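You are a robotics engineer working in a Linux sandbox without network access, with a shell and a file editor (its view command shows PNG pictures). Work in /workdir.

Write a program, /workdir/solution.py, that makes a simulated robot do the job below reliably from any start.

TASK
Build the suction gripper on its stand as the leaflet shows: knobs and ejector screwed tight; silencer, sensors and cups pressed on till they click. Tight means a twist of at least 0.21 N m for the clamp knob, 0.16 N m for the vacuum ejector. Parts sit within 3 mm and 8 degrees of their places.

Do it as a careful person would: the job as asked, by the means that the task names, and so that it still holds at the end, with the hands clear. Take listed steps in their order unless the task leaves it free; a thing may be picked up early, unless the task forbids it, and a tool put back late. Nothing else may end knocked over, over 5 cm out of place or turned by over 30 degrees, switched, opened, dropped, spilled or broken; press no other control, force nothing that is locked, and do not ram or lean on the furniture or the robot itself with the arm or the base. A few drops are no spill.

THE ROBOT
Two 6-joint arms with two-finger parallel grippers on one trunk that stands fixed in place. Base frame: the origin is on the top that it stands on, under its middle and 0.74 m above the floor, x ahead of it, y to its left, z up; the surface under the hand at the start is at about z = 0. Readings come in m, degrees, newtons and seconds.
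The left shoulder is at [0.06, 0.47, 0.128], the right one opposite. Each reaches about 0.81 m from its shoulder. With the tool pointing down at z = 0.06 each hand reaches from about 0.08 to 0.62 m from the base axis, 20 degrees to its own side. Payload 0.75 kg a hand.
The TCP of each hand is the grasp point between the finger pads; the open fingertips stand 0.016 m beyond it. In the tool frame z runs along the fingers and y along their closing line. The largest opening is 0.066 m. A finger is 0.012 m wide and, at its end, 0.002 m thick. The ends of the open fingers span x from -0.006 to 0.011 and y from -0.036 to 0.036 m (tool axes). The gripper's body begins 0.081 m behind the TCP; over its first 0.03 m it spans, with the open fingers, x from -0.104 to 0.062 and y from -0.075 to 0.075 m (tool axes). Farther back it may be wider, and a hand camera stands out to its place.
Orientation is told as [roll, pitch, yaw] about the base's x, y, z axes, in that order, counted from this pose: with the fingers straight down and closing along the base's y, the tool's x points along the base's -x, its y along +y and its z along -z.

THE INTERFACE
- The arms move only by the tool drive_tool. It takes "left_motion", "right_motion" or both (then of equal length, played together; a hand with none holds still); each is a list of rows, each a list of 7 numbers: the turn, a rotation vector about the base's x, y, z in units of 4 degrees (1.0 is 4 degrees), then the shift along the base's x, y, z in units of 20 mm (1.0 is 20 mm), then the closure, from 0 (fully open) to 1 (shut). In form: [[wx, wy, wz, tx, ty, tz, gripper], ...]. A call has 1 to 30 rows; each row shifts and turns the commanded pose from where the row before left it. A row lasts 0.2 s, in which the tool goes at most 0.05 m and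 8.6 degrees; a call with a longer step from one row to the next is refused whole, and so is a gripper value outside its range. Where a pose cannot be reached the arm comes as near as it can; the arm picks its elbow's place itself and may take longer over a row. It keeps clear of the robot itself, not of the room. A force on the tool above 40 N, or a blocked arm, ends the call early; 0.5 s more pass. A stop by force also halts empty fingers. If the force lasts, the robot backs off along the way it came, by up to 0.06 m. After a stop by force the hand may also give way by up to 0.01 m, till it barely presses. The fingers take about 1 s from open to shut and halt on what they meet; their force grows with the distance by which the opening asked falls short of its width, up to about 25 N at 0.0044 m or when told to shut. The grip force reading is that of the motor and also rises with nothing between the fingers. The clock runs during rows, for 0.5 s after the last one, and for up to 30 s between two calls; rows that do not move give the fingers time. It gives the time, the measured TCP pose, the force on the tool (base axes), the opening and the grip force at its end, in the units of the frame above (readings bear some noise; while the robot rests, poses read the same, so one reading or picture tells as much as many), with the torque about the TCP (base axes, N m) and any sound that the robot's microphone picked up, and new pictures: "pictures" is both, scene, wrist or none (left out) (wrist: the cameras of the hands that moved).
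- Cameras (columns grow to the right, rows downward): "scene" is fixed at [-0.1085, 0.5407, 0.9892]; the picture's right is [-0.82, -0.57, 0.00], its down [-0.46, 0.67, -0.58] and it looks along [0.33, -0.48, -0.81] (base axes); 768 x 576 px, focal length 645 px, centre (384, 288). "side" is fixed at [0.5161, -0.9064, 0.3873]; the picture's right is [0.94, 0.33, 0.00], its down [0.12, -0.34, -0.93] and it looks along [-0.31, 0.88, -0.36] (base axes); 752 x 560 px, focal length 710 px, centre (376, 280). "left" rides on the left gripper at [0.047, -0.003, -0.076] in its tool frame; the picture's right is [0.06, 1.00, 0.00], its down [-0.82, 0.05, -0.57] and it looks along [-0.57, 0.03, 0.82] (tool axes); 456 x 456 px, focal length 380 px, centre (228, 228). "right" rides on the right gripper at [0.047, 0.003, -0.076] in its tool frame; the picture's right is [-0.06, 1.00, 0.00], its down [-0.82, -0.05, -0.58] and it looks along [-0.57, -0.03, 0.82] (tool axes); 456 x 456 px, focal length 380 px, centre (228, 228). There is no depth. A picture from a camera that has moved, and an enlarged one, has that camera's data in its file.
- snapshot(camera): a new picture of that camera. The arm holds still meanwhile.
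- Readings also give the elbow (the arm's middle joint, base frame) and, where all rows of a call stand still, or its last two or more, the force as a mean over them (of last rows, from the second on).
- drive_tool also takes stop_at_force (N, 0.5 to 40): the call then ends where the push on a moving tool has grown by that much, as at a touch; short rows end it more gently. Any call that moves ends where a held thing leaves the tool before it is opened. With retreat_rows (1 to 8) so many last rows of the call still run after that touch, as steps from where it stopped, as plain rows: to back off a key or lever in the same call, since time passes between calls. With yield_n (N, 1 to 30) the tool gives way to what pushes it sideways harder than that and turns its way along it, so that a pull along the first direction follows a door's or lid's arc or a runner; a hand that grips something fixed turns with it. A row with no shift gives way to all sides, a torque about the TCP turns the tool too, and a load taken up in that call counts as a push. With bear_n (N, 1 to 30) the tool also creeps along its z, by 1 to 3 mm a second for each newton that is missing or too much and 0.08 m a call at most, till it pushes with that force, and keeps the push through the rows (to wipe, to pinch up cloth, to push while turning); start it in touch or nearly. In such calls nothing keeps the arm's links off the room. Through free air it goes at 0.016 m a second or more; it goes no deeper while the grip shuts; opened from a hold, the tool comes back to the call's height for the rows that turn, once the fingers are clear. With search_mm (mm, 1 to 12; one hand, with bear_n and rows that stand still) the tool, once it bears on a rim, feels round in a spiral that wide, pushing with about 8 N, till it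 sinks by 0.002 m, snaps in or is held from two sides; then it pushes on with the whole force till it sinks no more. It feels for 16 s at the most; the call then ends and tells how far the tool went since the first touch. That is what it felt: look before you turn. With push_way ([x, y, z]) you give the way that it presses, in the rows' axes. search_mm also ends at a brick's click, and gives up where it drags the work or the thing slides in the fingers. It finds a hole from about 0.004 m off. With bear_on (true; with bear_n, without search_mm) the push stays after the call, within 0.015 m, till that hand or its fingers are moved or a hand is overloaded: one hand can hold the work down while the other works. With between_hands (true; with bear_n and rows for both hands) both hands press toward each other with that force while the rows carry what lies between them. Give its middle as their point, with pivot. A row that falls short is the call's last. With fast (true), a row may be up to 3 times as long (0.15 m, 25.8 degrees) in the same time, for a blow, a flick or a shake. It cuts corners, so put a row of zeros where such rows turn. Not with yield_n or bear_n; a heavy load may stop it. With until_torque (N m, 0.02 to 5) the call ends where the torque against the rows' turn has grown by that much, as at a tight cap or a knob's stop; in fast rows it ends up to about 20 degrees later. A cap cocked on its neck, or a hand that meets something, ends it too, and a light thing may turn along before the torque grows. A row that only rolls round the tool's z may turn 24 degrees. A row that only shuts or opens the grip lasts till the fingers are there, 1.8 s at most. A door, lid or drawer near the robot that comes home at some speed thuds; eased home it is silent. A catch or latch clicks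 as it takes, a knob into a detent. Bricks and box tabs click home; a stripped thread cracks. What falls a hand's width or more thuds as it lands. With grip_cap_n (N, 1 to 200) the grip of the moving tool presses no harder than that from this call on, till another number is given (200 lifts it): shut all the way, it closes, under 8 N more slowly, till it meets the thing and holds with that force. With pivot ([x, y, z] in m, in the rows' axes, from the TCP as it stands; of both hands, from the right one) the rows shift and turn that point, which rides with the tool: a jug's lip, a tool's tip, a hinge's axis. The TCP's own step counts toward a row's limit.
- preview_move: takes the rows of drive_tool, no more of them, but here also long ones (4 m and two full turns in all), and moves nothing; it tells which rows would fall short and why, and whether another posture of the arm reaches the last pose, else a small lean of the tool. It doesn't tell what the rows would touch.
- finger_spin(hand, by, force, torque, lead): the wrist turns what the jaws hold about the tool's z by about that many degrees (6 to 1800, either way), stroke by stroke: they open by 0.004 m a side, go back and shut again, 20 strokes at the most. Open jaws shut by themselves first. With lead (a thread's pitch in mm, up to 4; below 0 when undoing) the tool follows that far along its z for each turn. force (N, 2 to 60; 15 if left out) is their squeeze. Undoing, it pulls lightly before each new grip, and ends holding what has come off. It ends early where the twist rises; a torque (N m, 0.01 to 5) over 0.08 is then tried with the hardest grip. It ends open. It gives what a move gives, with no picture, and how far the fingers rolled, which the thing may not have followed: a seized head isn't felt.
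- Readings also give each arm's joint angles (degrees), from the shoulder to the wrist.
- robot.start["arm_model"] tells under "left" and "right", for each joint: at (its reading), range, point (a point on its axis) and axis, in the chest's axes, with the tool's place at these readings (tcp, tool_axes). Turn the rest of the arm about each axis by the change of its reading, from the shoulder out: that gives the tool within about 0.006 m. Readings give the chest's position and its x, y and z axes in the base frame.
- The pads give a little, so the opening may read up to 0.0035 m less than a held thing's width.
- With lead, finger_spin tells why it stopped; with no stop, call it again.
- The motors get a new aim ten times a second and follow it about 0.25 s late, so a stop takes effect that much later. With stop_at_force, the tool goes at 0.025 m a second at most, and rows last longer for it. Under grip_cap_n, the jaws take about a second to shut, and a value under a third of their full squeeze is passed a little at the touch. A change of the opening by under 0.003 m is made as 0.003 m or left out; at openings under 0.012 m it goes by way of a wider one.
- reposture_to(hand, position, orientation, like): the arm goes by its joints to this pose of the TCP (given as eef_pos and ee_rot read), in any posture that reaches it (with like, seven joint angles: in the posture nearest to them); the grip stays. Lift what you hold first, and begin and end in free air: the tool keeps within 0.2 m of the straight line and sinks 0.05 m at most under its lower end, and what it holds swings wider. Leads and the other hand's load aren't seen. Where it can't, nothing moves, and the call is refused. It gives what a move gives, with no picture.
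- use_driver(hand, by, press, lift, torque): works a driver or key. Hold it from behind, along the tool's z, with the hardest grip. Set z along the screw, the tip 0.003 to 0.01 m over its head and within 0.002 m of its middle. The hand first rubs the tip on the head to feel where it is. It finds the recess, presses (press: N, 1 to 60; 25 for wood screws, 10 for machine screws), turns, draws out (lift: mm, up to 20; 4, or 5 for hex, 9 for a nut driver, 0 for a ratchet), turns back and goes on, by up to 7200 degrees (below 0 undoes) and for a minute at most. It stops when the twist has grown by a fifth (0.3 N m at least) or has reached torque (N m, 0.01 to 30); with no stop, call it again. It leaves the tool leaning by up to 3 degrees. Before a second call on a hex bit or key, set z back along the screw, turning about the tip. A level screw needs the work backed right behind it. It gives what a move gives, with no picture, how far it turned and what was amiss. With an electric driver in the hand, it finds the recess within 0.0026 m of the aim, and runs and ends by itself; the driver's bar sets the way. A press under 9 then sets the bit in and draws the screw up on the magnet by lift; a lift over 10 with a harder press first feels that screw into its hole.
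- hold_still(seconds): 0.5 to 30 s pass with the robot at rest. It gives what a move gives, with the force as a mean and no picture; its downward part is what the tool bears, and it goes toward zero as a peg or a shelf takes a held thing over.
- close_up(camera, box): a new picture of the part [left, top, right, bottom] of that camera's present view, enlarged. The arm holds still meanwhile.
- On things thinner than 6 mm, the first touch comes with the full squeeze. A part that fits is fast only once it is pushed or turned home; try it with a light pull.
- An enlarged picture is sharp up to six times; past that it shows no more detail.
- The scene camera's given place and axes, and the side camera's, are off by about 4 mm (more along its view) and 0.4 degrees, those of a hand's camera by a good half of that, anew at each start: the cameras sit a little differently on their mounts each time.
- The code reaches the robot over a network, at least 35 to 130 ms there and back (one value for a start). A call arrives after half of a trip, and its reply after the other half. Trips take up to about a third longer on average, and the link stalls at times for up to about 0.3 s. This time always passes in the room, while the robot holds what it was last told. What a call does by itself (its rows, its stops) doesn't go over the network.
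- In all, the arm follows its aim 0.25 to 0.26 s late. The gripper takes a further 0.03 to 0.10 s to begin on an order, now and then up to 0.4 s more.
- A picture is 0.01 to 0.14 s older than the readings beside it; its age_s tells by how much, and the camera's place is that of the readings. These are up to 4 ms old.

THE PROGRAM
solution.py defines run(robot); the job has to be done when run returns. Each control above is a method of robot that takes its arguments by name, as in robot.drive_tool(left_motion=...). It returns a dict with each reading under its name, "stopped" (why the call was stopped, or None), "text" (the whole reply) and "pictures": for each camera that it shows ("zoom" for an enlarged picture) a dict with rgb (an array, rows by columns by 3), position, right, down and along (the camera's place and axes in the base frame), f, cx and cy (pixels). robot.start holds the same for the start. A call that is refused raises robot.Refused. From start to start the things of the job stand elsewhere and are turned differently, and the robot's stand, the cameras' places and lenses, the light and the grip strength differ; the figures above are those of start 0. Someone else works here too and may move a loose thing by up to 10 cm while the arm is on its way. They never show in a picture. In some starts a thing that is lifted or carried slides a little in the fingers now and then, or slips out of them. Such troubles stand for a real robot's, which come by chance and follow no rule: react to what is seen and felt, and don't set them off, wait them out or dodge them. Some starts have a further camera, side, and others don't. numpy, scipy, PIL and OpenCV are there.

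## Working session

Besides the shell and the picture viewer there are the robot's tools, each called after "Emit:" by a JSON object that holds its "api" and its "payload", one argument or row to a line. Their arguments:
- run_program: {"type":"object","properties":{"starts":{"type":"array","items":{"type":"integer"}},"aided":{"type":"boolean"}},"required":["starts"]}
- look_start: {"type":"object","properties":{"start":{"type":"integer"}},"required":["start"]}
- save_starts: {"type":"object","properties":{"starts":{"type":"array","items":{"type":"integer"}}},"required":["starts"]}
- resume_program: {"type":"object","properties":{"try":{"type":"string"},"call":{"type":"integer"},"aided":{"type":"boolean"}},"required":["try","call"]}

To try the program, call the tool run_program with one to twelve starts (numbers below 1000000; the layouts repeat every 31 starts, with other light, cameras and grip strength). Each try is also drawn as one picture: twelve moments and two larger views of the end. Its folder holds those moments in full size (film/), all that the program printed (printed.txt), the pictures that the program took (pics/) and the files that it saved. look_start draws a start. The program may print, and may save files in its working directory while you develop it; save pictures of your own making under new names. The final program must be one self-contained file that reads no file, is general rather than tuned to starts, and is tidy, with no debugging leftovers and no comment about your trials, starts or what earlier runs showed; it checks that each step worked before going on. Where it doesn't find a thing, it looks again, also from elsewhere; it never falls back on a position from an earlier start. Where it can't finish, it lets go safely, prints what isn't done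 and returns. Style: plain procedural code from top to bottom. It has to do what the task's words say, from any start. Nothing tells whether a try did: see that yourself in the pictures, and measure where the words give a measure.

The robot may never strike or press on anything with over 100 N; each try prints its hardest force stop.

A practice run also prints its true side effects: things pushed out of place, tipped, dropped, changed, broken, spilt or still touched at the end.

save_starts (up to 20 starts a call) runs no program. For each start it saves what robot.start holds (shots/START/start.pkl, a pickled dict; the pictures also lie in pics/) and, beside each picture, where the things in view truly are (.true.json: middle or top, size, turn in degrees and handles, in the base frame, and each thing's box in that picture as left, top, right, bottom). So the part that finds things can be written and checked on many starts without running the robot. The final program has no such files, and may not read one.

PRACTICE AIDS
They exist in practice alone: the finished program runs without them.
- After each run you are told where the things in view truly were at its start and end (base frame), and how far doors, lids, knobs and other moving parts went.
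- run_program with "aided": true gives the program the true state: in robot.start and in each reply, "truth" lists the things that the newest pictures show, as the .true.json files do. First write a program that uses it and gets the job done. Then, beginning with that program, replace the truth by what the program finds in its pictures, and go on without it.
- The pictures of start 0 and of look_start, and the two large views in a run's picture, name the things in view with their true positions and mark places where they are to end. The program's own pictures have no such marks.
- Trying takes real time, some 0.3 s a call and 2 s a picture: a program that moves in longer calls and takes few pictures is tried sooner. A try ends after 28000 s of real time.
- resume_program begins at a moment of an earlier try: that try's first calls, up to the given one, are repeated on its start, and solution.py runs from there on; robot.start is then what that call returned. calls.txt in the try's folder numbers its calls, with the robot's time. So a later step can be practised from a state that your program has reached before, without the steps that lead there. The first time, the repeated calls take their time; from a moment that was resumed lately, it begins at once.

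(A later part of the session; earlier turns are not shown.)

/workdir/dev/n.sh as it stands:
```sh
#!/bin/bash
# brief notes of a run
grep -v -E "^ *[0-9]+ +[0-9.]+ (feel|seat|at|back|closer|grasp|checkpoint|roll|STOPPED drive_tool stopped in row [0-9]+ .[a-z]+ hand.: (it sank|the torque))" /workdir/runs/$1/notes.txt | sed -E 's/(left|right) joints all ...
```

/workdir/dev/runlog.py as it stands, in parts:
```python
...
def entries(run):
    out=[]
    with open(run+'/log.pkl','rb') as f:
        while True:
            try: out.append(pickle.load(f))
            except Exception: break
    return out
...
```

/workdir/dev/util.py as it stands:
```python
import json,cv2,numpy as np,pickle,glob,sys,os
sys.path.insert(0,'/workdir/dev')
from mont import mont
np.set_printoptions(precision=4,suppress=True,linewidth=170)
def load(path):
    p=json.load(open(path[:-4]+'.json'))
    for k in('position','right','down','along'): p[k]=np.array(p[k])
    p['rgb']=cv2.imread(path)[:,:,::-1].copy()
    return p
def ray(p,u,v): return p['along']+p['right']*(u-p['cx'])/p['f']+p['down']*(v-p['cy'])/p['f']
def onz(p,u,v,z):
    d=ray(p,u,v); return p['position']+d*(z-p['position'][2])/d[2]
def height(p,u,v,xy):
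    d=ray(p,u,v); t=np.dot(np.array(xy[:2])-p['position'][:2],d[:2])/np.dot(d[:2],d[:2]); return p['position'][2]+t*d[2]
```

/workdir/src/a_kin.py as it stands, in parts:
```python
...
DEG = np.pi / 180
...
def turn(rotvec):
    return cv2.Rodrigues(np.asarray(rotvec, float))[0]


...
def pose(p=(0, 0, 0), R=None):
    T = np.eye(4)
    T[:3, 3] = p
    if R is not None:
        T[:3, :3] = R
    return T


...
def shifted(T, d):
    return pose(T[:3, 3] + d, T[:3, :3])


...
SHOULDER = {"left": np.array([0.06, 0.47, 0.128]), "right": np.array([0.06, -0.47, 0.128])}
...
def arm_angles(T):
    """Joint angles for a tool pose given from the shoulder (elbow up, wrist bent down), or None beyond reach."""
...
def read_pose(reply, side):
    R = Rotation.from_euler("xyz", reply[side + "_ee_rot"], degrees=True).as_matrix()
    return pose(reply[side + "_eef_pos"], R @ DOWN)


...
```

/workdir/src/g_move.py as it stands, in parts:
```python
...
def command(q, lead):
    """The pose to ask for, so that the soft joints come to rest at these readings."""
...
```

```bash
cd /workdir; bash dev/n.sh 016_start0 150 | sed -E 's/(left|right) joints allow.*//' | awk '/STEP 13/{f=1} f' | grep -v -E "^ *(File|~|\^|    )" | head -90
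```

```text
 702 1292.3 === STEP 13 cup cpu 76.772
 702 1292.3 plan cup right -30 0.009 2.14 False
 706 1306.2 examine cup [433.68, -270.48, 12.75] 0.097 merit 0.81 agree 0.658 moved [-0.14, 0.14, 0.83]
 711 1312.1 gripped 22.5 24.8 [-0.52, -1.05, -0.68]
 723 1326.3 pushed 6 [0.94, 2.76, 7.57] [2.4, 5.5, 7.9]  stops so far: 1, the hardest at 40 N
 724 1326.3 seen [0.94, 2.76, 7.57] 1.076
 725 1332.8 pushed 6 [-1.09, 2.53, 0.02] [1.7, 4.9, 1.6]  went: [-0.0022, -0.001, -0.0075] | stops so far: 1, the hardest at 40 N | it sank and bears 
 726 1332.8 seen [-0.39, 0.11, 1.65] 1.851
 727 1335.1 pushed 10 [0.73, 2.27, 0.21] [0.3, 0.0, 9.1]  stops so far: 1, the hardest at 40 N
 728 1335.1 seen [-0.52, 0.8, 0.67] 2.255
 729 1337.4 pushed 15 [1.08, 3.23, -0.58] [-0.2, 0.4, 14.9]  stops so far: 1, the hardest at 40 N
 730 1337.4 seen [-1.38, 1.45, 0.97] 9.978
 731 1339.7 pushed 21 [0.01, 4.28, -0.9] [-1.5, -3.4, 20.6]  stops so far: 1, the hardest at 40 N
 732 1339.7 seen [-1.26, 1.38, 1.38] 15.24
 733 1342.0 pushed 30 [1.77, 7.13, -2.02] [-0.7, -0.9, 25.3]  stops so far: 1, the hardest at 40 N
 734 1342.0 seen [-1.3, 1.32, 3.4] 26.142
 737 1344.8 inspect cup 0.212 [-0.54, 1.51, 4.42] [2.0, -0.39, -0.91] (np.float64(0.7027027027027027), np.float64(0.9230769230769231))
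 737 1344.8 === STEP 14 cup cpu 79.347
 737 1344.8 plan cup right -15 0.009 1.63 False
 739 1350.1 examine cup [383.68, -436.5, 12.97] 0.111 merit 0.888 agree 0.829 moved [4.15, 0.19, 0.97]
 744 1355.6 gripped 22.5 24.2 [0.87, 0.21, 0.08]
 756 1370.9 pushed 6 [1.75, 4.54, 6.33] [1.0, 5.6, 8.3]  stops so far: 1, the hardest at 40 N
 757 1370.9 seen [1.03, 1.79, 6.88] 7.178
 758 1374.9 pushed 6 [-0.16, -0.06, 1.28] [-0.8, -4.1, 4.4]  went: [-0.0012, -0.0019, -0.0058] | stops so far: 1, the hardest at 40 N | it sank and be
 759 1374.9 seen [-0.57, -0.74, 1.77] 9.747
 760 1377.3 pushed 10 [0.07, 0.3, 1.89] [1.1, 2.6, 11.3]  stops so far: 1, the hardest at 40 N
 761 1377.3 seen [-0.63, -0.93, 1.86] 8.918
 762 1379.6 pushed 15 [0.01, 0.62, 0.24] [0.2, -0.6, 14.8]  stops so far: 1, the hardest at 40 N
 763 1379.6 seen [-0.56, -1.15, 1.03] 13.036
 764 1381.9 pushed 21 [-0.17, 1.51, -0.93] [-1.7, -4.4, 20.4]  stops so far: 1, the hardest at 40 N
 765 1381.9 seen [-0.63, -1.17, 1.48] 17.243
 766 1384.2 pushed 30 [0.26, 6.84, -4.7] [0.3, 4.2, 23.7]  stops so far: 1, the hardest at 40 N
 767 1384.2 seen [0.18, 6.5, -4.82] 14.642
 770 1387.3 inspect cup 0.062 [-0.01, 0.23, 0.46] [-0.5, -1.5, -0.0] (np.float64(0.84), np.float64(0.0))
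 770 1387.3 === STEP 15 cup cpu 82.051
 770 1387.3 plan cup right 15 0.009 1.56 False
 772 1392.2 examine cup [123.6, -354.06, 11.99] 0.288 merit 0.998 agree 0.989 moved [1.56, 0.3, -0.04]
 778 1398.4 gripped 22.5 24.4 [0.41, -0.03, 0.13]
 790 1412.4 pushed 6 [0.56, 1.32, 4.86] [1.2, 3.2, 2.8]  stops so far: 1, the hardest at 40 N
 791 1412.4 seen [1.32, 2.5, 4.43] 5.521
 792 1414.7 pushed 10 [1.81, 2.53, -1.12] [1.3, 2.1, 12.5]  stops so far: 1, the hardest at 40 N
 793 1414.7 seen [1.1, 1.13, -0.22] 2.183
 794 1417.0 pushed 15 [1.17, 1.26, -0.37] [2.5, 2.5, 17.4]  stops so far: 1, the hardest at 40 N
 795 1417.0 seen [1.09, 0.92, -0.29] 2.084
 796 1419.3 SOUND drive_tool heard snap
 796 1419.3 pushed 21 [1.45, 0.95, -2.26] [0.0, -0.7, 22.0]  heard: snap | stops so far: 1, the hardest at 40 N
 797 1419.3 seen [1.13, 0.73, -1.06] 2.196
 798 1421.6 pushed 30 [2.66, 3.09, -13.77] [0.1, 0.2, 26.6]  stops so far: 1, the hardest at 40 N
 799 1421.6 seen [2.68, 3.04, -13.57] 3.265
 802 1424.8 inspect cup 0.97 [0.7, 0.7, -0.51] [-0.5, 0.74, -0.0] (np.float64(1.0), np.float64(1.0))
 802 1424.8 === STEP 16 cup cpu 84.707
 802 1424.8 plan cup right -60 0.009 3.37 False
 804 1427.9 examine cup [281.54, -141.23, 12.71] 58.958 merit 0.85 agree 0.686 moved [-0.24, 0.31, -0.42]
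 809 1434.3 gripped 22.2 24.7 [0.42, 0.65, 1.12]
 821 1449.0 pushed 6 [1.53, 0.35, 6.09] [-1.4, -0.4, 7.3]  stops so far: 1, the hardest at 40 N
 822 1449.0 seen [1.2, 0.15, 5.66] 4.961
 823 1465.9 pushed 6 [0.36, 0.71, 0.3] [-0.4, -4.5, 5.8]  went: [-0.001, 0.0008, -0.0054] | stops so far: 1, the hardest at 40 N
 824 1465.9 seen [0.26, -0.1, 1.31] 3.755
 825 1468.2 pushed 10 [0.25, 0.44, 0.51] [-1.9, -6.6, 11.2]  stops so far: 1, the hardest at 40 N
 826 1468.2 seen [-0.45, -0.41, 0.41] 4.241
 827 1470.5 pushed 15 [1.15, 1.11, -1.25] [-2.2, -6.0, 14.8]  stops so far: 1, the hardest at 40 N
 828 1470.5 seen [-0.26, 0.1, 0.16] 10.602
 829 1472.8 pushed 21 [1.28, 1.95, -2.09] [-2.5, -9.0, 22.6]  stops so far: 1, the hardest at 40 N
 830 1472.8 seen [-0.32, -0.27, 0.32] 14.201
 831 1475.2 pushed 30 [3.26, 2.11, -8.68] [-1.1, -6.7, 25.9]  stops so far: 1, the hardest at 40 N
 832 1475.2 seen [3.2, 1.82, -8.73] 12.936
 835 1478.2 inspect cup 0.601 [0.27, -0.8, 0.47] [0.04, 0.11, 0.0] (0.0, 0.0)
```

```bash
cd /workdir; cat > dev/track.py <<'E'
from runlog import *
import sys
run,side,a,b=sys.argv[1],sys.argv[2],int(sys.argv[3]),int(sys.argv[4])
T=None
for e in entries('runs/'+run):
    if e[0]!='call' or 'left_eef_pos' not in e[4]: continue
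    k=e[3]; r=e[4]; M=shifted(read_pose(r,side),-SHOULDER[side]); q=arm_angles(M)
    rows=k.get(side+'_motion')
    if T is None: T=M
    if rows is None: continue
    for w in np.array(rows): T=pose(T[:3,3]+w[3:6]*.02,turn(w[:3]*4*DEG)@T[:3,:3])
    if r.get('stopped') or 'bear_n' in k: T=M
    qc=arm_angles(T)
    if a<=e[1]<=b and qc is not None:
        base=arm_angles(command(q,np.zeros(6)))
        print(e[1],len(rows),[x for x in k if 'motion' not in x],'stop' if r.get('stopped') else '',((qc-base)/DEG).round(2),'dpos',((T[:3,3]-command(q,np.zeros(6))[:3,3])*1000).round(1),r[side+'_force'])
E
python3 dev/track.py 016_start4 left 140 260 | cut -c1-170
```

```text
140 6 ['pictures']  [ 0.2  -0.06  0.19  0.05  0.14  0.17] dpos [ 1.   1.9 -0.6] [0.6, 0.1, -2.1]
141 19 ['pictures']  [-0.13  0.33  1.18  1.37 -2.01 -0.79] dpos [-1.7  3.6 -7.6] [4.6, 1.9, -1.1]
143 5 ['pictures']  [-0.3   1.82  0.57  1.42 -1.72 -1.18] dpos [ -1.9   2.5 -12.2] [0.1, -0.6, 2.4]
144 1 []  [-0.52  1.81  0.51  1.61 -1.86 -1.54] dpos [ -1.1   2.1 -12. ] [-1.0, 0.2, 1.8]
145 2 []  [-0.46  2.04  0.74  1.36 -2.21 -1.04] dpos [ -2.1   1.3 -13.9] [0.6, 0.4, 2.4]
146 2 []  [-0.27  1.98  0.82  1.01 -2.18 -0.4 ] dpos [ -2.7   1.2 -13.7] [0.9, 0.3, 2.0]
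147 1 []  [-0.07  1.67  0.99  1.3  -2.21 -1.01] dpos [ -3.8   2.8 -12.8] [1.0, -0.4, 1.6]
148 1 []  [ 0.07  1.15  0.73  1.29 -1.8  -0.85] dpos [-2.5  3.7 -9.1] [2.9, 1.0, 0.2]
149 1 []  [-0.04  0.72  0.4   1.22 -1.61 -1.14] dpos [ 0.1  3.7 -5.7] [1.1, 0.0, -2.2]
150 1 []  [-0.08  0.76  0.37  1.29 -1.71 -0.81] dpos [ 0.5  3.8 -5.7] [2.6, 0.3, 1.1]
151 4 ['pictures']  [-0.11  0.27  0.22  1.23 -1.46 -0.82] dpos [ 1.8  4.  -2.8] [-0.1, 0.1, -4.2]
152 14 ['pictures']  [-0.53  0.72  0.85  1.18 -0.89 -0.96] dpos [-0.4  1.9 -9. ] [-3.5, 4.0, -1.9]
154 3 []  [-0.63  0.75  1.62  1.23 -1.2  -1.23] dpos [ -3.    4.2 -12.9] [0.1, -1.0, 2.4]
155 4 ['pictures']  [-0.7   1.07  1.15  1.24 -1.14 -1.35] dpos [ -2.1   2.5 -12.5] [0.4, -0.5, 1.2]
157 1 []  [-0.44  1.08  1.16  1.09 -1.25 -1.09] dpos [ -1.    2.8 -12.5] [-0.5, 0.9, 1.3]
158 1 []  [-0.25  1.05  1.26  0.96 -1.24 -0.95] dpos [ -0.8   3.7 -12.7] [0.0, -0.3, 1.1]
159 9 ['bear_n', 'push_way', 'pictures']  [ 0.    0.59  0.35  0.06 -0.   -0.  ] dpos [-1.3  1.8 -5.2] [-0.1, -1.2, 3.6]
161 8 ['until_torque']  [-0.05  0.2   0.87  0.16  0.39  0.96] dpos [-4.2  4.9 -5.5] [6.0, -8.2, -5.2]
162 1 []  [-0.19  0.2   0.8   0.02 -0.55  0.29] dpos [-2.5  1.5 -5. ] [1.0, -0.1, 0.2]
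163 14 []  [ 0.19  0.11  0.68 -0.34 -0.96  0.26] dpos [-0.   0.5 -3.8] [-0.5, 1.0, 2.1]
164 2 []  [ 0.2   0.14  0.34 -0.59 -0.97  0.55] dpos [ 0.8 -1.5 -2.2] [-2.6, 2.9, -0.6]
165 1 []  [ 0.14 -0.14  0.35 -0.08 -0.85  0.32] dpos [ 1.4 -0.3 -0.8] [-1.9, 1.4, -0.9]
166 1 []  [ 0.1  -0.42  0.42  0.11 -0.72  0.54] dpos [1.1 0.5 0.5] [1.4, -0.5, -0.8]
167 1 []  [ 0.2  -0.38  0.41 -0.28 -0.7   0.73] dpos [0.7 0.  0.5] [-0.5, 0.8, -0.9]
168 14 ['until_torque']  [-0.13 -1.    0.73 -0.09 -1.05  1.02] dpos [-0.7 -0.5  2.5] [4.3, -4.4, -3.4]
169 1 []  [-0.14 -0.8   0.79  0.02 -1.12  0.38] dpos [-0.6 -0.2  1. ] [2.2, -2.3, -1.7]
170 14 []  [ 0.17 -0.74  0.94 -0.33 -0.86  0.3 ] dpos [-1.1  1.5  0.1] [3.6, -2.3, -0.5]
171 1 []  [-0.04 -0.7   0.92 -0.31 -0.85  0.5 ] dpos [-1.9  0.8 -0.1] [3.4, -3.9, 0.2]
172 1 []  [-0.15 -0.17  0.23 -0.17 -0.76  0.38] dpos [ 0.  -1.8  0. ] [-1.8, 1.8, -2.6]
173 1 []  [-0.26  0.38  0.04 -0.06 -0.74  0.18] dpos [ 0.2 -2.6 -2.4] [-1.7, 1.7, -0.7]
174 1 []  [-0.19  0.33  0.24 -0.32 -0.79  0.49] dpos [-0.6 -2.2 -2.9] [-2.9, 3.9, 0.1]
175 14 ['until_torque']  [-0.45 -0.41  0.82 -0.24 -1.45  0.81] dpos [-2.1 -2.4 -1.4] [1.0, 0.8, 0.3]
176 1 []  [-0.2  -0.4   0.8  -0.04 -0.79  0.31] dpos [-2.   0.5 -1.4] [1.5, -2.3, 0.3]
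177 14 []  [ 0.06 -0.47  1.06 -0.26 -1.17  0.26] dpos [-1.2  1.1 -2.2] [2.8, -3.8, 1.2]
178 1 []  [ 0.3  -0.78  0.96 -0.44 -1.15  0.74] dpos [-0.   1.1  0.2] [3.6, -5.0, 0.0]
179 1 []  [ 0.32  0.67 -0.12 -0.42 -0.54  0.53] dpos [ 2.3 -1.4 -3.2] [-3.0, 2.7, -0.1]
180 1 []  [ 0.35  0.55  0.04 -0.4  -0.42  0.74] dpos [ 1.6 -0.3 -3.3] [-2.4, 3.5, -0.1]
181 1 []  [ 0.23  0.32  0.4  -0.39 -0.84  0.66] dpos [ 0.8 -0.3 -3.7] [-2.2, 2.8, -0.1]
182 14 ['until_torque']  [-0.44 -0.47  1.1   0.05 -1.55  0.72] dpos [-2.1 -0.8 -2.4] [2.2, -1.1, 3.1]
183 1 []  [-0.33 -0.47  1.08  0.07 -1.41 -0.  ] dpos [-1.8 -0.1 -2.3] [1.9, -1.2, 0.6]
184 14 []  [ 0.   -0.69  0.97 -0.27 -1.14  0.42] dpos [-1.1  0.5 -0.4] [2.7, -4.1, -1.0]
185 1 []  [-0.14 -0.73  0.87 -0.1  -0.93  0.12] dpos [-1.7  0.5  0.2] [3.1, -4.2, -1.0]
186 2 []  [ 0.02  0.6   0.07 -0.15 -0.77  0.21] dpos [ 1.3 -1.6 -3.8] [-2.7, 3.5, -1.3]
187 1 []  [ 0.14  0.4   0.17 -0.17 -0.76  0.3 ] dpos [ 1.4 -0.9 -3.1] [-3.4, 4.2, -0.5]
188 1 []  [-0.12  0.38  0.23 -0.11 -0.76  0.01] dpos [ 0.1 -1.4 -3.3] [-0.7, 2.1, 0.4]
189 14 ['until_torque']  [-0.48 -0.36  0.9  -0.06 -1.39  0.5 ] dpos [-2.3 -1.6 -2.1] [-0.1, 1.6, 0.8]
190 1 []  [-0.28 -0.35  0.82  0.04 -1.03  0.02] dpos [-1.7 -0.1 -1.8] [1.3, -2.2, 0.6]
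191 14 []  [ 0.06 -0.64  0.85 -0.15 -0.81 -0.19] dpos [-1.   1.3 -0.1] [3.7, -3.9, -0.3]
192 2 []  [-0.2  -0.81  1.01  0.07 -1.02  0.12] dpos [-1.8  1.  -0.1] [4.0, -3.6, -0.8]
193 2 []  [-0.1   0.52  0.16 -0.29 -0.91  0.58] dpos [ 0.4 -2.3 -3.7] [-2.2, 3.7, 1.1]
194 1 []  [-0.01  0.28  0.31 -0.54 -0.85  0.85] dpos [-0.4 -1.8 -2.9] [-3.2, 3.5, -0.3]
195 1 []  [-0.06  0.22  0.43 -0.55 -0.96  0.51] dpos [-0.8 -1.8 -3.1] [-3.2, 2.8, -0.1]
196 14 ['until_torque']  [-0.39 -0.37  0.84 -0.43 -1.31  0.37] dpos [-2.7 -2.1 -1.5] [2.2, -0.7, 3.7]
197 1 []  [-0.32 -0.37  0.79  0.13 -1.18  0.2 ] dpos [-1.2 -0.5 -1.6] [1.3, -1.0, 0.2]
198 14 []  [-0.03 -0.62  0.91 -0.14 -1.08  0.01] dpos [-1.   0.6 -0.5] [3.6, -4.1, -0.8]
199 1 []  [-0.13 -0.62  0.84 -0.27 -1.08  0.48] dpos [-1.4 -0.3 -0.2] [3.7, -3.7, -0.5]
200 2 []  [-0.08  0.56  0.21 -0.45 -0.88  0.58] dpos [-0.2 -2.3 -4.1] [-2.4, 3.4, -1.1]
201 1 []  [ 0.02  0.27  0.19 -0.56 -0.75  0.7 ] dpos [-0.  -2.1 -2.2] [-2.5, 2.7, -1.5]
202 1 []  [ 0.    0.29  0.21 -0.65 -0.73  0.73] dpos [-0.4 -2.2 -2.4] [-1.6, 2.8, 0.5]
203 14 ['until_torque']  [-0.52 -0.58  0.84 -0.43 -1.28  0.36] dpos [-3.3 -2.6 -0.3] [0.7, 0.9, 3.3]
204 1 []  [-0.23 -0.53  0.82 -0.29 -0.74  0.23] dpos [-2.9  0.  -0.6] [3.2, -4.5, 0.9]
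205 14 []  [ 0.16 -0.4   0.68 -0.31 -0.58  0.43] dpos [-0.8  1.2 -0.7] [3.6, -4.0, 0.0]
206 1 []  [ 0.34 -0.74  1.04 -0.37 -1.    0.86] dpos [-0.3  2.1 -0.4] [2.6, -4.1, -0.1]
207 1 []  [ 0.3   0.49  0.28 -0.33 -0.82  0.92] dpos [ 1.5 -0.2 -4.1] [-2.9, 2.6, -0.2]
208 1 []  [ 0.25  0.39  0.08 -0.32 -0.65  0.98] dpos [ 1.7 -0.9 -2.5] [-3.2, 1.9, -0.4]
209 1 []  [ 0.14  0.34  0.2  -0.33 -0.78  0.69] dpos [ 1.  -1.1 -2.8] [-2.6, 2.9, 0.7]
210 14 ['until_torque'] stop [ 0.    0.63  0.35  0.06 -0.02  0.  ] dpos [-1.4  1.8 -5.4] [-1.2, 1.8, 0.1]
211 1 []  [-0.01  0.6   0.36  0.11 -0.02  2.26] dpos [-1.3  1.9 -5.3] [-0.2, -0.5, 0.5]
212 8 []  [ 0.02 -0.31  1.68 -0.25 -2.25  2.6 ] dpos [-1.1  1.  -6.1] [-2.6, 3.1, -1.2]
213 1 []  [-0.32 -1.58  2.58 -0.28 -2.77  2.99] dpos [-4.4  2.1 -2.7] [3.8, -3.4, 0.3]
214 1 []  [-0.16 -1.44  2.31 -0.33 -2.46  3.27] dpos [-3.5  2.2 -2.2] [3.9, -3.4, -0.6]
215 1 []  [-0.25 -1.44  2.3  -0.23 -2.5   2.63] dpos [-3.6  2.  -2.2] [3.6, -3.9, -0.4]
216 24 ['until_torque'] stop [0.   0.61 0.35 0.06 0.   0.  ] dpos [-1.4  1.9 -5.3] [0.8, 1.7, -0.4]
217 1 []  [0.   0.6  0.36 0.06 0.03 0.2 ] dpos [-1.5  2.  -5.3] [1.6, -1.7, 0.0]
218 7 ['pictures']  [ 0.14 -0.5   0.07  0.07  0.13  0.78] dpos [0.1 1.5 2.6] [0.2, -1.6, -3.6]
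220 22 ['pictures']  [ 0.09  0.14  1.48  0.29 -2.11  0.91] dpos [ 0.3  2.1 -8.5] [-4.2, 0.7, 0.7]
222 5 ['pictures']  [ 0.14  0.55  1.71  0.24 -1.92  0.55] dpos [ -2.9   3.6 -12.4] [1.0, -1.0, 1.3]
223 2 []  [ 0.11  0.3   1.71  0.35 -2.29  0.35] dpos [ -1.5   3.3 -10.4] [-2.6, 0.5, 1.6]
224 1 []  [ 0.06 -0.12  1.57  0.21 -2.37  0.73] dpos [-0.2  1.9 -6.5] [-2.5, 2.0, -0.9]
225 2 []  [-0.    0.49  1.95  0.15 -2.31  0.77] dpos [ -3.9   2.7 -12.8] [-0.3, 0.7, 1.8]
226 2 []  [-0.07  0.57  1.77  0.1  -2.23  0.64] dpos [ -3.7   1.9 -12.5] [-1.2, 0.8, 1.4]
227 1 []  [-0.09  0.54  1.76  0.27 -2.22  0.42] dpos [ -3.6   2.2 -12.3] [1.5, -0.7, 6.8]
228 4 ['pictures']  [-0.04 -0.9   0.9   0.28 -1.91  0.58] dpos [2.7 0.2 2.6] [1.9, -0.2, -3.6]
229 13 ['pictures']  [-0.08  0.42  0.96  0.77 -1.4   0.07] dpos [ 2.3  0.1 -8.9] [-3.4, 6.1, -2.4]
231 3 []  [-0.11  0.41  1.78  0.99 -1.59  0.14] dpos [  1.2   3.2 -13.2] [-0.6, -1.0, 2.5]
232 4 ['pictures']  [-0.37  0.24  1.6   0.72 -1.5  -0.07] dpos [ -1.5   1.6 -10.6] [-2.7, 4.3, -1.0]
234 2 []  [-0.47 -0.03  1.76  0.44 -1.77  0.01] dpos [-2.9  0.6 -9.1] [-1.5, 1.9, -0.7]
235 1 []  [-0.57 -0.32  2.    0.73 -1.75 -0.19] dpos [-3.3  1.7 -8.1] [1.2, -3.5, 1.0]
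236 1 []  [-0.51 -0.58  1.9   0.87 -1.59 -0.11] dpos [-2.6  2.2 -5.4] [3.4, -4.6, 0.6]
237 1 []  [-0.53 -0.67  1.78  1.01 -1.46 -0.19] dpos [-2.3  2.3 -4.1] [2.8, -4.3, 1.0]
238 9 ['bear_n', 'push_way', 'pictures']  [ 0.    1.1   0.38  0.07  0.01 -0.  ] dpos [ -0.8   1.9 -11.4] [0.9, -0.2, 4.8]
240 8 ['until_torque']  [-0.1   0.34  1.54  0.31 -1.02  0.2 ] dpos [ -1.5   3.3 -11. ] [-0.1, -0.9, -0.9]
241 1 []  [-0.13  0.33  1.52  0.4  -1.65 -0.06] dpos [ -0.3   1.4 -10.8] [-2.6, 2.8, 0.0]
242 14 []  [ 0.41 -0.51  1.66 -0.56 -1.65 -0.25] dpos [ 1.   2.  -3.9] [2.8, -5.7, 0.3]
243 2 []  [ 0.17 -1.22  1.06 -0.37 -1.54 -0.12] dpos [ 0.8 -0.7  5.1] [0.5, -1.0, -3.1]
244 1 []  [ 0.09 -1.25  1.04 -0.32 -1.68  0.13] dpos [ 0.7 -1.4  5.5] [1.0, -1.9, -2.0]
245 1 []  [ 0.16 -1.15  1.26 -0.45 -1.81  0.35] dpos [ 0.6 -0.9  3.6] [0.6, -1.0, -1.9]
246 1 []  [ 0.25 -1.06  1.18 -0.54 -1.5   0.14] dpos [ 0.6 -0.1  3.3] [-0.1, -0.4, 0.5]
247 14 ['until_torque']  [-0.1  -1.53  1.74 -0.04 -2.03  0.16] dpos [-0.9 -0.1  4.1] [3.3, -7.1, -1.5]
248 1 []  [-0.11 -1.45  1.66  0.02 -1.93 -0.07] dpos [-0.8 -0.   3.8] [2.4, -2.6, -2.3]
249 14 []  [ 0.34 -1.4   2.08 -0.41 -1.95 -0.04] dpos [0.7 2.3 1.4] [4.1, -8.9, 0.1]
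250 2 []  [ 0.57 -1.28  2.   -0.55 -1.92  0.25] dpos [2.  3.  0.8] [3.2, -7.5, -0.3]
251 1 []  [ 0.5  -0.92  1.   -0.55 -1.57  0.08] dpos [ 3.  -0.1  3. ] [-0.2, -0.6, -2.8]
252 1 []  [ 0.4  -0.49  1.14 -0.35 -1.42 -0.05] dpos [ 2.2  1.  -1.5] [-0.8, 2.4, -2.5]
253 1 []  [ 0.38 -0.45  1.13 -0.43 -1.37 -0.04] dpos [ 1.8  0.9 -1.8] [-0.6, 2.0, 0.1]
254 14 ['until_torque']  [ 0.13 -1.14  2.    0.17 -2.39  0.13] dpos [ 1.6  1.  -0.6] [3.5, -4.8, 1.9]
255 1 []  [ 0.15 -1.02  1.65  0.23 -1.74 -0.04] dpos [1.5 1.9 0.1] [3.7, -8.2, 0.4]
256 14 []  [ 0.42 -1.2   1.82 -0.27 -1.79 -0.29] dpos [1.9 2.4 1. ] [3.3, -7.5, -0.7]
257 1 []  [ 0.26 -1.38  2.16 -0.19 -2.    0.01] dpos [0.5 2.9 0.6] [4.4, -7.6, 0.3]
258 2 []  [ 0.19  0.37  1.15 -0.23 -1.31  0.3 ] dpos [ 0.6  1.  -8.9] [-1.9, 2.3, 0.7]
259 1 []  [ 0.11  0.76  0.59 -0.29 -1.    0.43] dpos [ 0.4 -0.6 -9.3] [-3.1, 5.8, -0.2]
260 1 []  [ 0.1   0.73  0.66 -0.3  -1.07  0.22] dpos [ 0.3 -0.6 -9.5] [-3.2, 5.2, -0.5]
```

```bash
cd /workdir; cat src/i_find.py; sed -n '110,240p' src/h_look.py
```

```text
# ---------------------------------------------------------------- finding the parts

TABLE_TONE = np.array([0.53, 0.51, 0.44], np.float32)
SURE = 0.55    # the merit from which on a part counts as found
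BENCH_LOW, BENCH_HIGH = np.array([-0.12, -0.64]), np.array([0.66, 0.66])


def cover(view, things, colours=None, grow=0.0):
    """The pixels that some placed shapes fill, or their pieces of certain colours."""
    mask = np.zeros(view["free"].shape, np.uint8)
    for model, T in things:
        px, depth = project(view, apply(T, model["hulls"].reshape(-1, 3)))
        for corners, far, paint in zip(px.reshape(-1, 32, 2), depth.reshape(-1, 32), model["colour"]):
            if far.max() > 0.03 and (colours is None or paint in colours):
                hull = cv2.convexHull(np.clip(corners, -20000, 20000).round().astype(np.int32))
                cv2.fillConvexPoly(mask, hull, 1)
                cv2.polylines(mask, [hull], True, 1, 1 + 2 * int(min(grow * view["f"] / far.mean(), 50)))
    return mask > 0


def arm_shapes(view):
    """Rough shapes of the arms, without the forearm and hand that carry the camera."""
    things = []
    for side, q in view["arms"].items():
        elbow, wrist = apply(S["base"][side], arm_points(q + S["offsets"][side]))
        links = [(SHOULDER[side], elbow, 55), (elbow, wrist, 50), (wrist, forward(side, q)[:3, 3], 110)]
        for a, b, radius in links[:1] if side == view.get("side") else links:
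            R = turn(unit(np.cross(EZ, b - a)) * angle(EZ, b - a))
            things.append((shape(rod("robot", -30, np.linalg.norm(b - a) / MM + 30, radius)), pose(a, R)))
    return things


def survey_maps(view):
    """Add to a view where it shows the bench, how far that is, and which pixels have which part's colour."""
    if "paints" in view:
        return
    h, w = view["free"].shape
    v, u = np.mgrid[1.5:h:4, 1.5:w:4]
    ground = on_level(view, np.c_[u.ravel(), v.ravel()], 0.01)
    on_bench = ((ground[:, :2] > BENCH_LOW) & (ground[:, :2] < BENCH_HIGH)).all(1).reshape(u.shape)
    view["far"] = cv2.resize(np.minimum(project(view, ground)[1], 2).reshape(u.shape).astype(np.float32), (w, h))
    view["bench"] = (cv2.resize(on_bench.astype(np.uint8), (w, h)) > 0) & (view["free"] > 0) & ~cover(
        view, furniture() + arm_shapes(view), grow=0.004)
    rgb = cv2.GaussianBlur(view["rgb"].astype(np.float32) / 255, (0, 0), 0.8)
    bare = (view["bench"] & ~cover(view, fixtures(), grow=0.02))[::4, ::4]
    camera = view.get("side", "scene")
    if bare.mean() > 0.2 and view["far"][::4, ::4][bare].mean() * w / view["f"] > 0.2:
        S["balance"][camera] = TABLE_TONE / np.median(rgb[::4, ::4][bare], axis=0)
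    rgb *= S["balance"].get(camera, np.ones(3, np.float32))
    hue, sat, val = cv2.split(cv2.cvtColor(rgb, cv2.COLOR_RGB2HSV))
    cool = rgb[..., 2] / (rgb[..., 0] + 1e-3)
    view["paints"] = {
        "green": (hue > 110) & (hue < 175) & (sat > 0.35) & (val > 0.08),
        "blue": (hue > 195) & (hue < 230) & (sat > 0.42) & (val > 0.15),
        "red": ((hue < 14) | (hue > 345)) & (sat > 0.45) & (val > 0.12),
        "orange": (hue >= 14) & (hue < 34) & (sat > 0.62) & (val > 0.2),
        "yellow": (hue > 39) & (hue < 64) & (sat > 0.55) & (val > 0.12),
        "brass": (hue > 27) & (hue < 58) & (sat > 0.48),
        "white": (val > 0.52) & (sat < 0.2) & (cool > 0.91) & (cool < 1.06),
        "silver": (rgb.min(2) > 0.53) & (sat < 0.2) & (cool > 1.0) & ((cool < 1.13) | (val > 0.75)),
        "black": (val < 0.36) & ((sat < 0.3) | (val < 0.12)) | (val < 0.46) & (sat < 0.12) & (cool > 0.98)}


def in_the_way(views, model, T, but=()):
    """The shapes that may hide some of a placed shape."""
    things = fixtures() + [placed_shape(p) for p in S["parts"] if all(p is not b for b in but)]
    centres = np.array([apply(place, other["middle"]) for other, place in things])
    room_for = np.array([other["radius"] for other, _ in things]) + model["radius"]
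    near = np.zeros(len(things), bool)
    for view in views:
        eye, way = view["T"][:3, 3], apply(T, model["middle"]) - view["T"][:3, 3]
        along = np.clip((centres - eye) @ way / (way @ way), 0, 1)
        near |= np.linalg.norm(centres - eye - along[:, None] * way, axis=1) < room_for
    return [thing for thing, close in zip(things, near) if close]


def unhidden(view, P, others):
    """Which points a view shows, with some placed shapes in the way."""
    seen = in_sight(view, project(view, P)[0])
    for other, place in others:
        back = inv(place)
        seen[seen] = ~hidden(other, apply(back, view["T"][:3, 3]), apply(back, P[seen]))
    return seen


def showing(view, kind, T, others, colour=None):
    """What share of a part's coloured faces a view should show, and what share of that has their colour."""
    colour = colour or KINDS[kind]["colour"]
    P = KINDS[kind]["spots"][colour]
    P = apply(T, P[~hidden(KINDS[kind]["bulk"], apply(inv(T), view["T"][:3, 3]), P)] * [0.78, 0.78, 1])
    px = project(view, P)[0]
    seen = unhidden(view, P, others)
    u, v = px[seen].round().astype(int).T
    seen[seen] = view["bench"][v, u]
    if not seen.any():
        return 0.0, 0.0
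    u, v = px[seen].round().astype(int).T
    return seen.mean(), view["paints"][colour][v, u].mean()


def standing_out(view, kind, T):
    """What share of the pixels just round a part has another colour."""
    body = [(KINDS[kind]["bulk"], T)]
    rim = cover(view, body, grow=0.007) & ~cover(view, body, grow=0.003) & (view["free"] > 0)
    return 1 - view["paints"][KINDS[kind]["colour"]][rim].mean() if rim.any() else 0.0


def lying_belief(kind, T, shift=5.0, lean=1.0):
    """How a part that lies on something may differ from a pose: it can shift and turn, but hardly rise."""
    return belief(apply(T, KINDS[kind]["model"]["middle"]), (shift, shift, 0.8 * lean), (lean, lean, 12))


def guesses(view, kind, blob):
    """Poses at which a part could give a patch of its colour."""
    K = KINDS[kind]
    v, u = np.nonzero(blob)
    px = u.mean(), v.mean()
    if K["spins"]:
        flat = on_level(view, np.c_[u, v][::3], 0.016)
        way = np.linalg.svd(flat - flat.mean(0), full_matrices=False)[2][0]
        along = (flat - flat.mean(0)) @ way
        half = abs(K["skin"]).max()
        shifts = {round(s / 0.01) * 0.01 for s in (along.min() + half, along.max() - half)}
        return [resting(kind, flat.mean(0) + s * way, np.arctan2(way[1], way[0]) + K["spins"][0] + d * DEG, 0)
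                for s in shifts for d in (-10, -5, 0, 5, 10)]
    out = []
    for tilt in K["rests"]:
        level = abs(np.sin(tilt)) < 0.1
        for yaw in np.arange(0, 60, 15 if kind == "knob" else 60) if level else np.arange(0, 360, 20):
            T = resting(kind, on_level(view, px, 0.02)[0], yaw * DEG, tilt)
            for _ in range(2):
                spot = apply(T, K["spots"][K["colour"]].mean(0))
                T = resting(kind, apply(T, K["model"]["middle"]) + on_level(view, px, spot[2])[0] - spot, yaw * DEG, tilt)
            out.append(T)
    return out


def judge(view, kind, T, others, lean=1.0):
    """Fit a part to a view. Gives a part, with a merit (0 to 1) for how well the picture bears it out."""
    model = KINDS[kind]["model"]
    T, agree, count, _ = fit([view], model, T, lying_belief(kind, T, lean=lean), others)
    share, colour = showing(view, kind, T, others)
    plain = KINDS[kind]["colour"] in ("white", "silver", "black")
    colour = min(1.0, (3.5 if plain else 2) * colour)
    colour *= np.clip((standing_out(view, kind, T) - 0.3) / (0.3 if kind == "knob" else 0.6), 0, 1)
    if kind in ("ejector", "sensor", "knob"):
        shown, brass = showing(view, kind, T, others, "brass")
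        colour *= 1 - 0.5 * min(1.0, 3 * shown) * max(0.0, 1 - 3 * brass)
    merit = (1.3 * agree - 0.2 if plain else 0.3 + 0.7 * agree) * colour * min(1.0, 1.5 * share) * min(1.0, count / 24)
    return {"kind": kind, "T": T, "merit": merit, "evidence": (agree - 0.3) * count * colour,
            "grain": np.linalg.norm(T[:3, 3] - view["T"][:3, 3]) / view["f"] / max(share, 0.1), "seated": False}


def identify(view, kind, poses, but=(), tries=3):
    """The best fit from among some guesses."""
    model = KINDS[kind]["model"]
    others = in_the_way([view], model, poses[0], but)
    slid = []
    for guess in poses:
        radius = (0.011 if kind == "knob" else 0.006) * view["f"] / np.linalg.norm(guess[:3, 3] - view["T"][:3, 3])
        for score, T in slide(view, model, guess, radius):
            centre = apply(T, model["middle"])
            level = on_level(view, project(view, centre)[0], apply(guess, model["middle"])[2])[0]
            slid.append((score, round(tilt_of(T), 1), shifted(T, level - centre)))
    slid.sort(key=lambda s: -s[0])
    firsts = {tilt: k for k, (_, tilt, _) in reversed(list(enumerate(slid)))}
    chosen = [T for k, (score, _, T) in enumerate(slid) if k < tries or (k in firsts.values() and score > 0.6 * slid[0][0])]
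    return max((judge(view, kind, T, others) for T in chosen), key=lambda p: p["evidence"], default=None)


def identify_anew(view, part, tries=3):
    """The best fit round a known part's place, whichever way it may lie."""
    kind = part["kind"]
    blob = view["paints"][KINDS[kind]["colour"]] & view["bench"] & cover(view, [placed_shape(part)], grow=0.009)
    return identify(view, kind, [part["T"]] + (guesses(view, kind, blob) if blob.sum() > 30 else []), [part], tries)


def orient(view, part):
    """Settle which end of the silencer has the hole: by the end that faces the camera, else as it was seen before."""
    T, model = part["T"], KINDS["silencer"]["model"]
    eye = apply(inv(T), view["T"][:3, 3])
    end = 0.024 * EZ * (eye[2] > 0)
    inner, outer = (apply(T, CIRCLE * radius + end) for radius in (0.002, 0.0062))
    plain = abs(unit(eye - end)[2]) > 0.58 and np.linalg.norm(eye) < 0.0009 * view["f"] and part["merit"] > SURE
    if plain and unhidden(view, outer, in_the_way([view], model, T, [part])).all():
        inner, outer = (view["tone"][(*project(view, P)[0].round().astype(int).T[::-1], 0)] for P in (inner, outer))
        dark = np.percentile(inner, 25) < 0.72 * np.median(outer)
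        part["hole"] = T[:3, 2] * (-1 if dark == (eye[2] < 0) else 1)
    along = part.get("hole", np.zeros(3)) @ T[:3, 2]
    if along > 0.7:
        part["T"] = T @ pose(0.024 * EZ, rot_y(np.pi))
    elif along > -0.7:
        part.pop("hole", None)


def loose(kind=None):
    return [p for p in others_than() if not p["seated"] and kind in (None, p["kind"])]


def forget(part):
    S["parts"] = [p for p in S["parts"] if p is not part]


def lose(part):
    """Forget a part that is not where it was thought to be, and mark the bench round there for a new look."""
    forget(part)
    far = np.linalg.norm((CELLS - middle(part))[:, :2], axis=1)
    S["unseen"] = np.maximum(S["unseen"], S["open_cells"] * 6 * np.exp(-(far / 0.11) ** 2))


def overlap(a, b):
    hulls = KINDS[b["kind"]]["bulk"]["hulls"]
    inside = (0.5 * (hulls + hulls.mean(1, keepdims=True))).reshape(-1, 3)
    return distance(solids([placed_shape(a)]), apply(b["T"], inside)) < -0.001


def review(view):
    """Improve the loose parts' poses by a closer view, and drop those that are no longer there."""
    for part in loose():
        kind, grain = part["kind"], np.linalg.norm(middle(part) - view["T"][:3, 3]) / view["f"]
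        others = in_the_way([view], KINDS[kind]["model"], part["T"], [part])
        share, colour = showing(view, kind, part["T"], others)
        if share < 0.6 or grain > 0.0013 or grain / share > 0.8 * part["grain"] and colour > 0.4 and part["merit"] > 0.68:
            continue
        again = identify(view, kind, [part["T"]], [part])
        if not again or again["merit"] < 0.68:
            again = identify_anew(view, part)
        merit = again["merit"] if again else 0
        if merit > max(0.45, (0.8 if grain / share < part["grain"] else 1.1) * part["merit"]):
            part.update(again)
        elif part["merit"] < SURE and merit < 0.3:
            forget(part)
        elif merit < 0.1 or merit < 0.3 and grain / share < part["grain"]:
            lose(part)


def detect(view):
    """Bring the list of parts up to date with a view."""
    survey_maps(view)
    review(view)
    for kind in ("cross arm", "cup", "ejector", "sensor", "spring", "spine", "silencer", "knob"):
        K = KINDS[kind]
        known = cover(view, [placed_shape(p) for p in S["parts"]], grow=0.003)
        known |= cover(view, fixtures(), (K["colour"], "steel", "white"), 0.003)
        mask = (view["paints"][K["colour"]] & view["bench"] & ~known & (view["far"] < 0.0014 * view["f"]))
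        mask = cv2.morphologyEx(mask.astype(np.uint8), cv2.MORPH_CLOSE, np.ones((3, 3), np.uint8))
        for _ in range(K["count"] + 3):
            if sum(p["kind"] == kind and p["merit"] > SURE + 0.1 for p in S["parts"]) >= K["count"]:
                break
            thick = cv2.distanceTransform(mask, cv2.DIST_L2, 3) * view["far"] / view["f"]
            v, u = np.unravel_index(thick.argmax(), thick.shape)
            if thick[v, u] < 0.2 * K["width"]:
                break
            labels = cv2.connectedComponents(mask)[1]
            blob = np.zeros_like(mask)
            cv2.circle(blob, (int(u), int(v)), int(K["model"]["radius"] * 1.2 * view["f"] / view["far"][v, u]), 1, -1)
            blob = (labels == labels[v, u]) & ((blob > 0) | bool(K["spins"]))
            part = identify(view, kind, guesses(view, kind, blob))
            mask[blob] = 0
            if part and part["merit"] > 0.4:
                rivals = [p for p in S["parts"] if overlap(p, part) or overlap(part, p)]
                if all(any(p is q for q in loose()) and p["merit"] < part["merit"] for p in rivals):
                    for rival in rivals:
                        forget(rival)
                    S["parts"].append(part)
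                    mask[cover(view, [placed_shape(part)], grow=0.003)] = 0
    for part in loose("silencer"):
        orient(view, part)
        part["T"] = S["stand"] @ inv(before) @ part["T"]
    update_hands()


def note_sighting(view, name, T, info):
    """Keep a fixture's pose as a camera saw it, with its weight in the fixture's own frame."""
    axes = np.kron(np.eye(2), T[:3, :3])
    arm = apply(inv(T), view["T"][:3, 3])
    lever = np.eye(6)
    lever[:3, 3:] = np.cross(np.eye(3), arm)
    noise = lever @ np.diag(np.r_[[0.25 * MM] * 3, [0.06 * DEG] * 3] ** 2) @ lever.T
    root = np.linalg.cholesky(np.linalg.inv(6 * axes.T @ np.linalg.inv(info) @ axes + noise)).T
    S["sightings"].append((view["side"], view["q"], name, inv(view["T"]) @ T, root))


def search_fixture(view, model, T, radius, yaws, scales=(0,)):
    """A fixture's pose in a picture whose camera pose is only roughly known."""
    tries = []
    for yaw in yaws:
        for scale in scales:
            guess = shifted(T @ pose(R=rot_z(yaw * DEG)), scale * (T[:3, 3] - view["T"][:3, 3]))
            tries += slide(view, model, guess, radius, keep=2)
    tries.sort(key=lambda t: -t[0])
    fits = [fit([view], model, guess, belief(guess[:3, 3], 20, 6), reaches=(6, 5, 4, 3, 2, 1.2, 1.2))
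            for _, guess in tries[:4]]
    return max(fits, key=lambda f: f[1]) if fits else (T, 0, 0, None)


def sight_fixtures(view):
    """Use a view for the calibration, if it shows the stand or the tray."""
    side = view["side"]
    known = sum(s[0] == side for s in S["sightings"])
    found = False
    for name, model in (("stand", STAND), ("tray", TRAY)):
        if len(seen_edges(view, model, S[name])[0]) < 130 or (name == "tray" and not known):
            continue
        if known >= 3:
            T, agree, count, info = search_fixture(view, model, S[name], 14, (0,))
        else:
            T, agree, count, info = search_fixture(view, model, S[name], 50 if known else 150, (-8, -4, 0, 4, 8),
                                                   (-0.06, 0, 0.06))
        if agree > 0.58 and count > 110:
            note_sighting(view, name, T, info)
            found = True
    if found:
        calibrate()
        view["tool"] = forward(side, view["q"] + S["offsets"][side])
        view["T"] = view["tool"] @ S["mount"][side]
    return found


SWEET = unit(np.array([-0.33, 0, 1.0]))    # the line of sight just clear of the fingertips, in the tool's axes


def look_pose(side, point, distances, yaws, tilts, space):
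    """The handiest tool pose that shows a point, or None."""
    here = S["q"][side] + S["offsets"][side]
    options = []
    for rank, far in enumerate(distances):
        for order, tilt in enumerate(tilts):
            for yaw in yaws:
                T = tool_pose((0, 0, 0), yaw, tilt)
                T[:3, 3] = point - T[:3, :3] @ (S["mount"][side][:3, 3] + far * SWEET)
                q = reach(side, T)
                if q is not None:
                    options.append((rank + 0.7 * order + abs(q - here).max() + 0.3 * abs(q[5]), T, q))
    for _, T, q in sorted(options, key=lambda o: o[0]):
        if path_gap(space, side, [q], OPEN) > 0.015:
            return T
    return None


ALL_ROUND = np.arange(-180, 180, 20) * DEG


def view_from(side, T):
    if not S["held"][side]:
        set_opening(side, OPEN)
    return hand_view(side, travel(side, T, rest=1, pictures="wrist")["pictures"][side])


def look(side, point, distances=(0.17, 0.21, 0.26), yaws=ALL_ROUND, tilts=(0, 0.3, -0.3, 0.6)):
    """Go and take a picture of a point; None if the arm has no pose for that."""
    T = look_pose(side, np.asarray(point, float), distances, yaws, tilts, room())
    return None if T is None else view_from(side, T)


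def begin(robot):
    start = robot.start
    S.update(robot=robot, reply=start, parts=[], built={}, sightings=[], finger_marks=[], balance={}, lens={}, busy=None, failed=[], trying=(None, None),
             q={side: read_angles(side, read_pose(start, side)) for side in SIDES},
             told_mount={side: inv(read_pose(start, side)) @ camera_pose(start["pictures"][side]) for side in SIDES},
             lead={side: np.zeros(6) for side in SIDES}, closure=dict.fromkeys(SIDES, 0.0), held=dict.fromkeys(SIDES),
             x=np.r_[0.3, 0, 0, 0.01, -0.3, np.zeros(35)], leaflet=pose((0.6, 0, 0)))
    S.update(calibrated(S["x"]), aim=dict(S["q"]))
    update_hands()
    for side in SIDES:
        find_fingers(side, start["pictures"][side])
    calibrate()


def level_search(view, model, centre, radius):
    """The pose of a fixture that stands on the table, from a fixed camera."""
    tries = []
    for yaw in range(-12, 13, 4):
        tries += slide(view, model, pose((*centre, 0), rot_z(yaw * DEG)), radius, keep=2)
    tries.sort(key=lambda t: -t[0])
    fits = []
    for _, T in tries[:5]:
        p = on_level(view, project(view, T[:3, 3])[0], 0)[0]
        fits.append(fit([view], model, pose(p, T[:3, :3]), belief(p, (20, 20, 2), (0.3, 0.3, 6)),
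                        reaches=(6, 5, 4, 3, 2, 1.2, 1.2)))
    return max(fits, key=lambda f: f[1]) if fits else (None, 0)


def scene_view():
    picture = call("snapshot", camera="scene")["pictures"]["scene"]
    return view_of(picture, camera_pose(picture))


def find_fixtures():
    view = scene_view()
    T, agree = level_search(view, STAND, (0.29, 0.03), 0.16 * view["f"] / np.linalg.norm(view["T"][:3, 3] - [0.3, 0, 0]))[:2]
    if agree > 0.5:
        S["x"][:3] = T[0, 3], T[1, 3], rotvec(T)[2]
        S.update(calibrated(S["x"]))
    T, agree = level_search(view, LEAFLET, S["stand"][:2, 3] + [0.2, 0], 80)[:2]
    S["leaflet"] = T if agree > 0.5 else shifted(S["stand"], [0.17, 0, 0])
```

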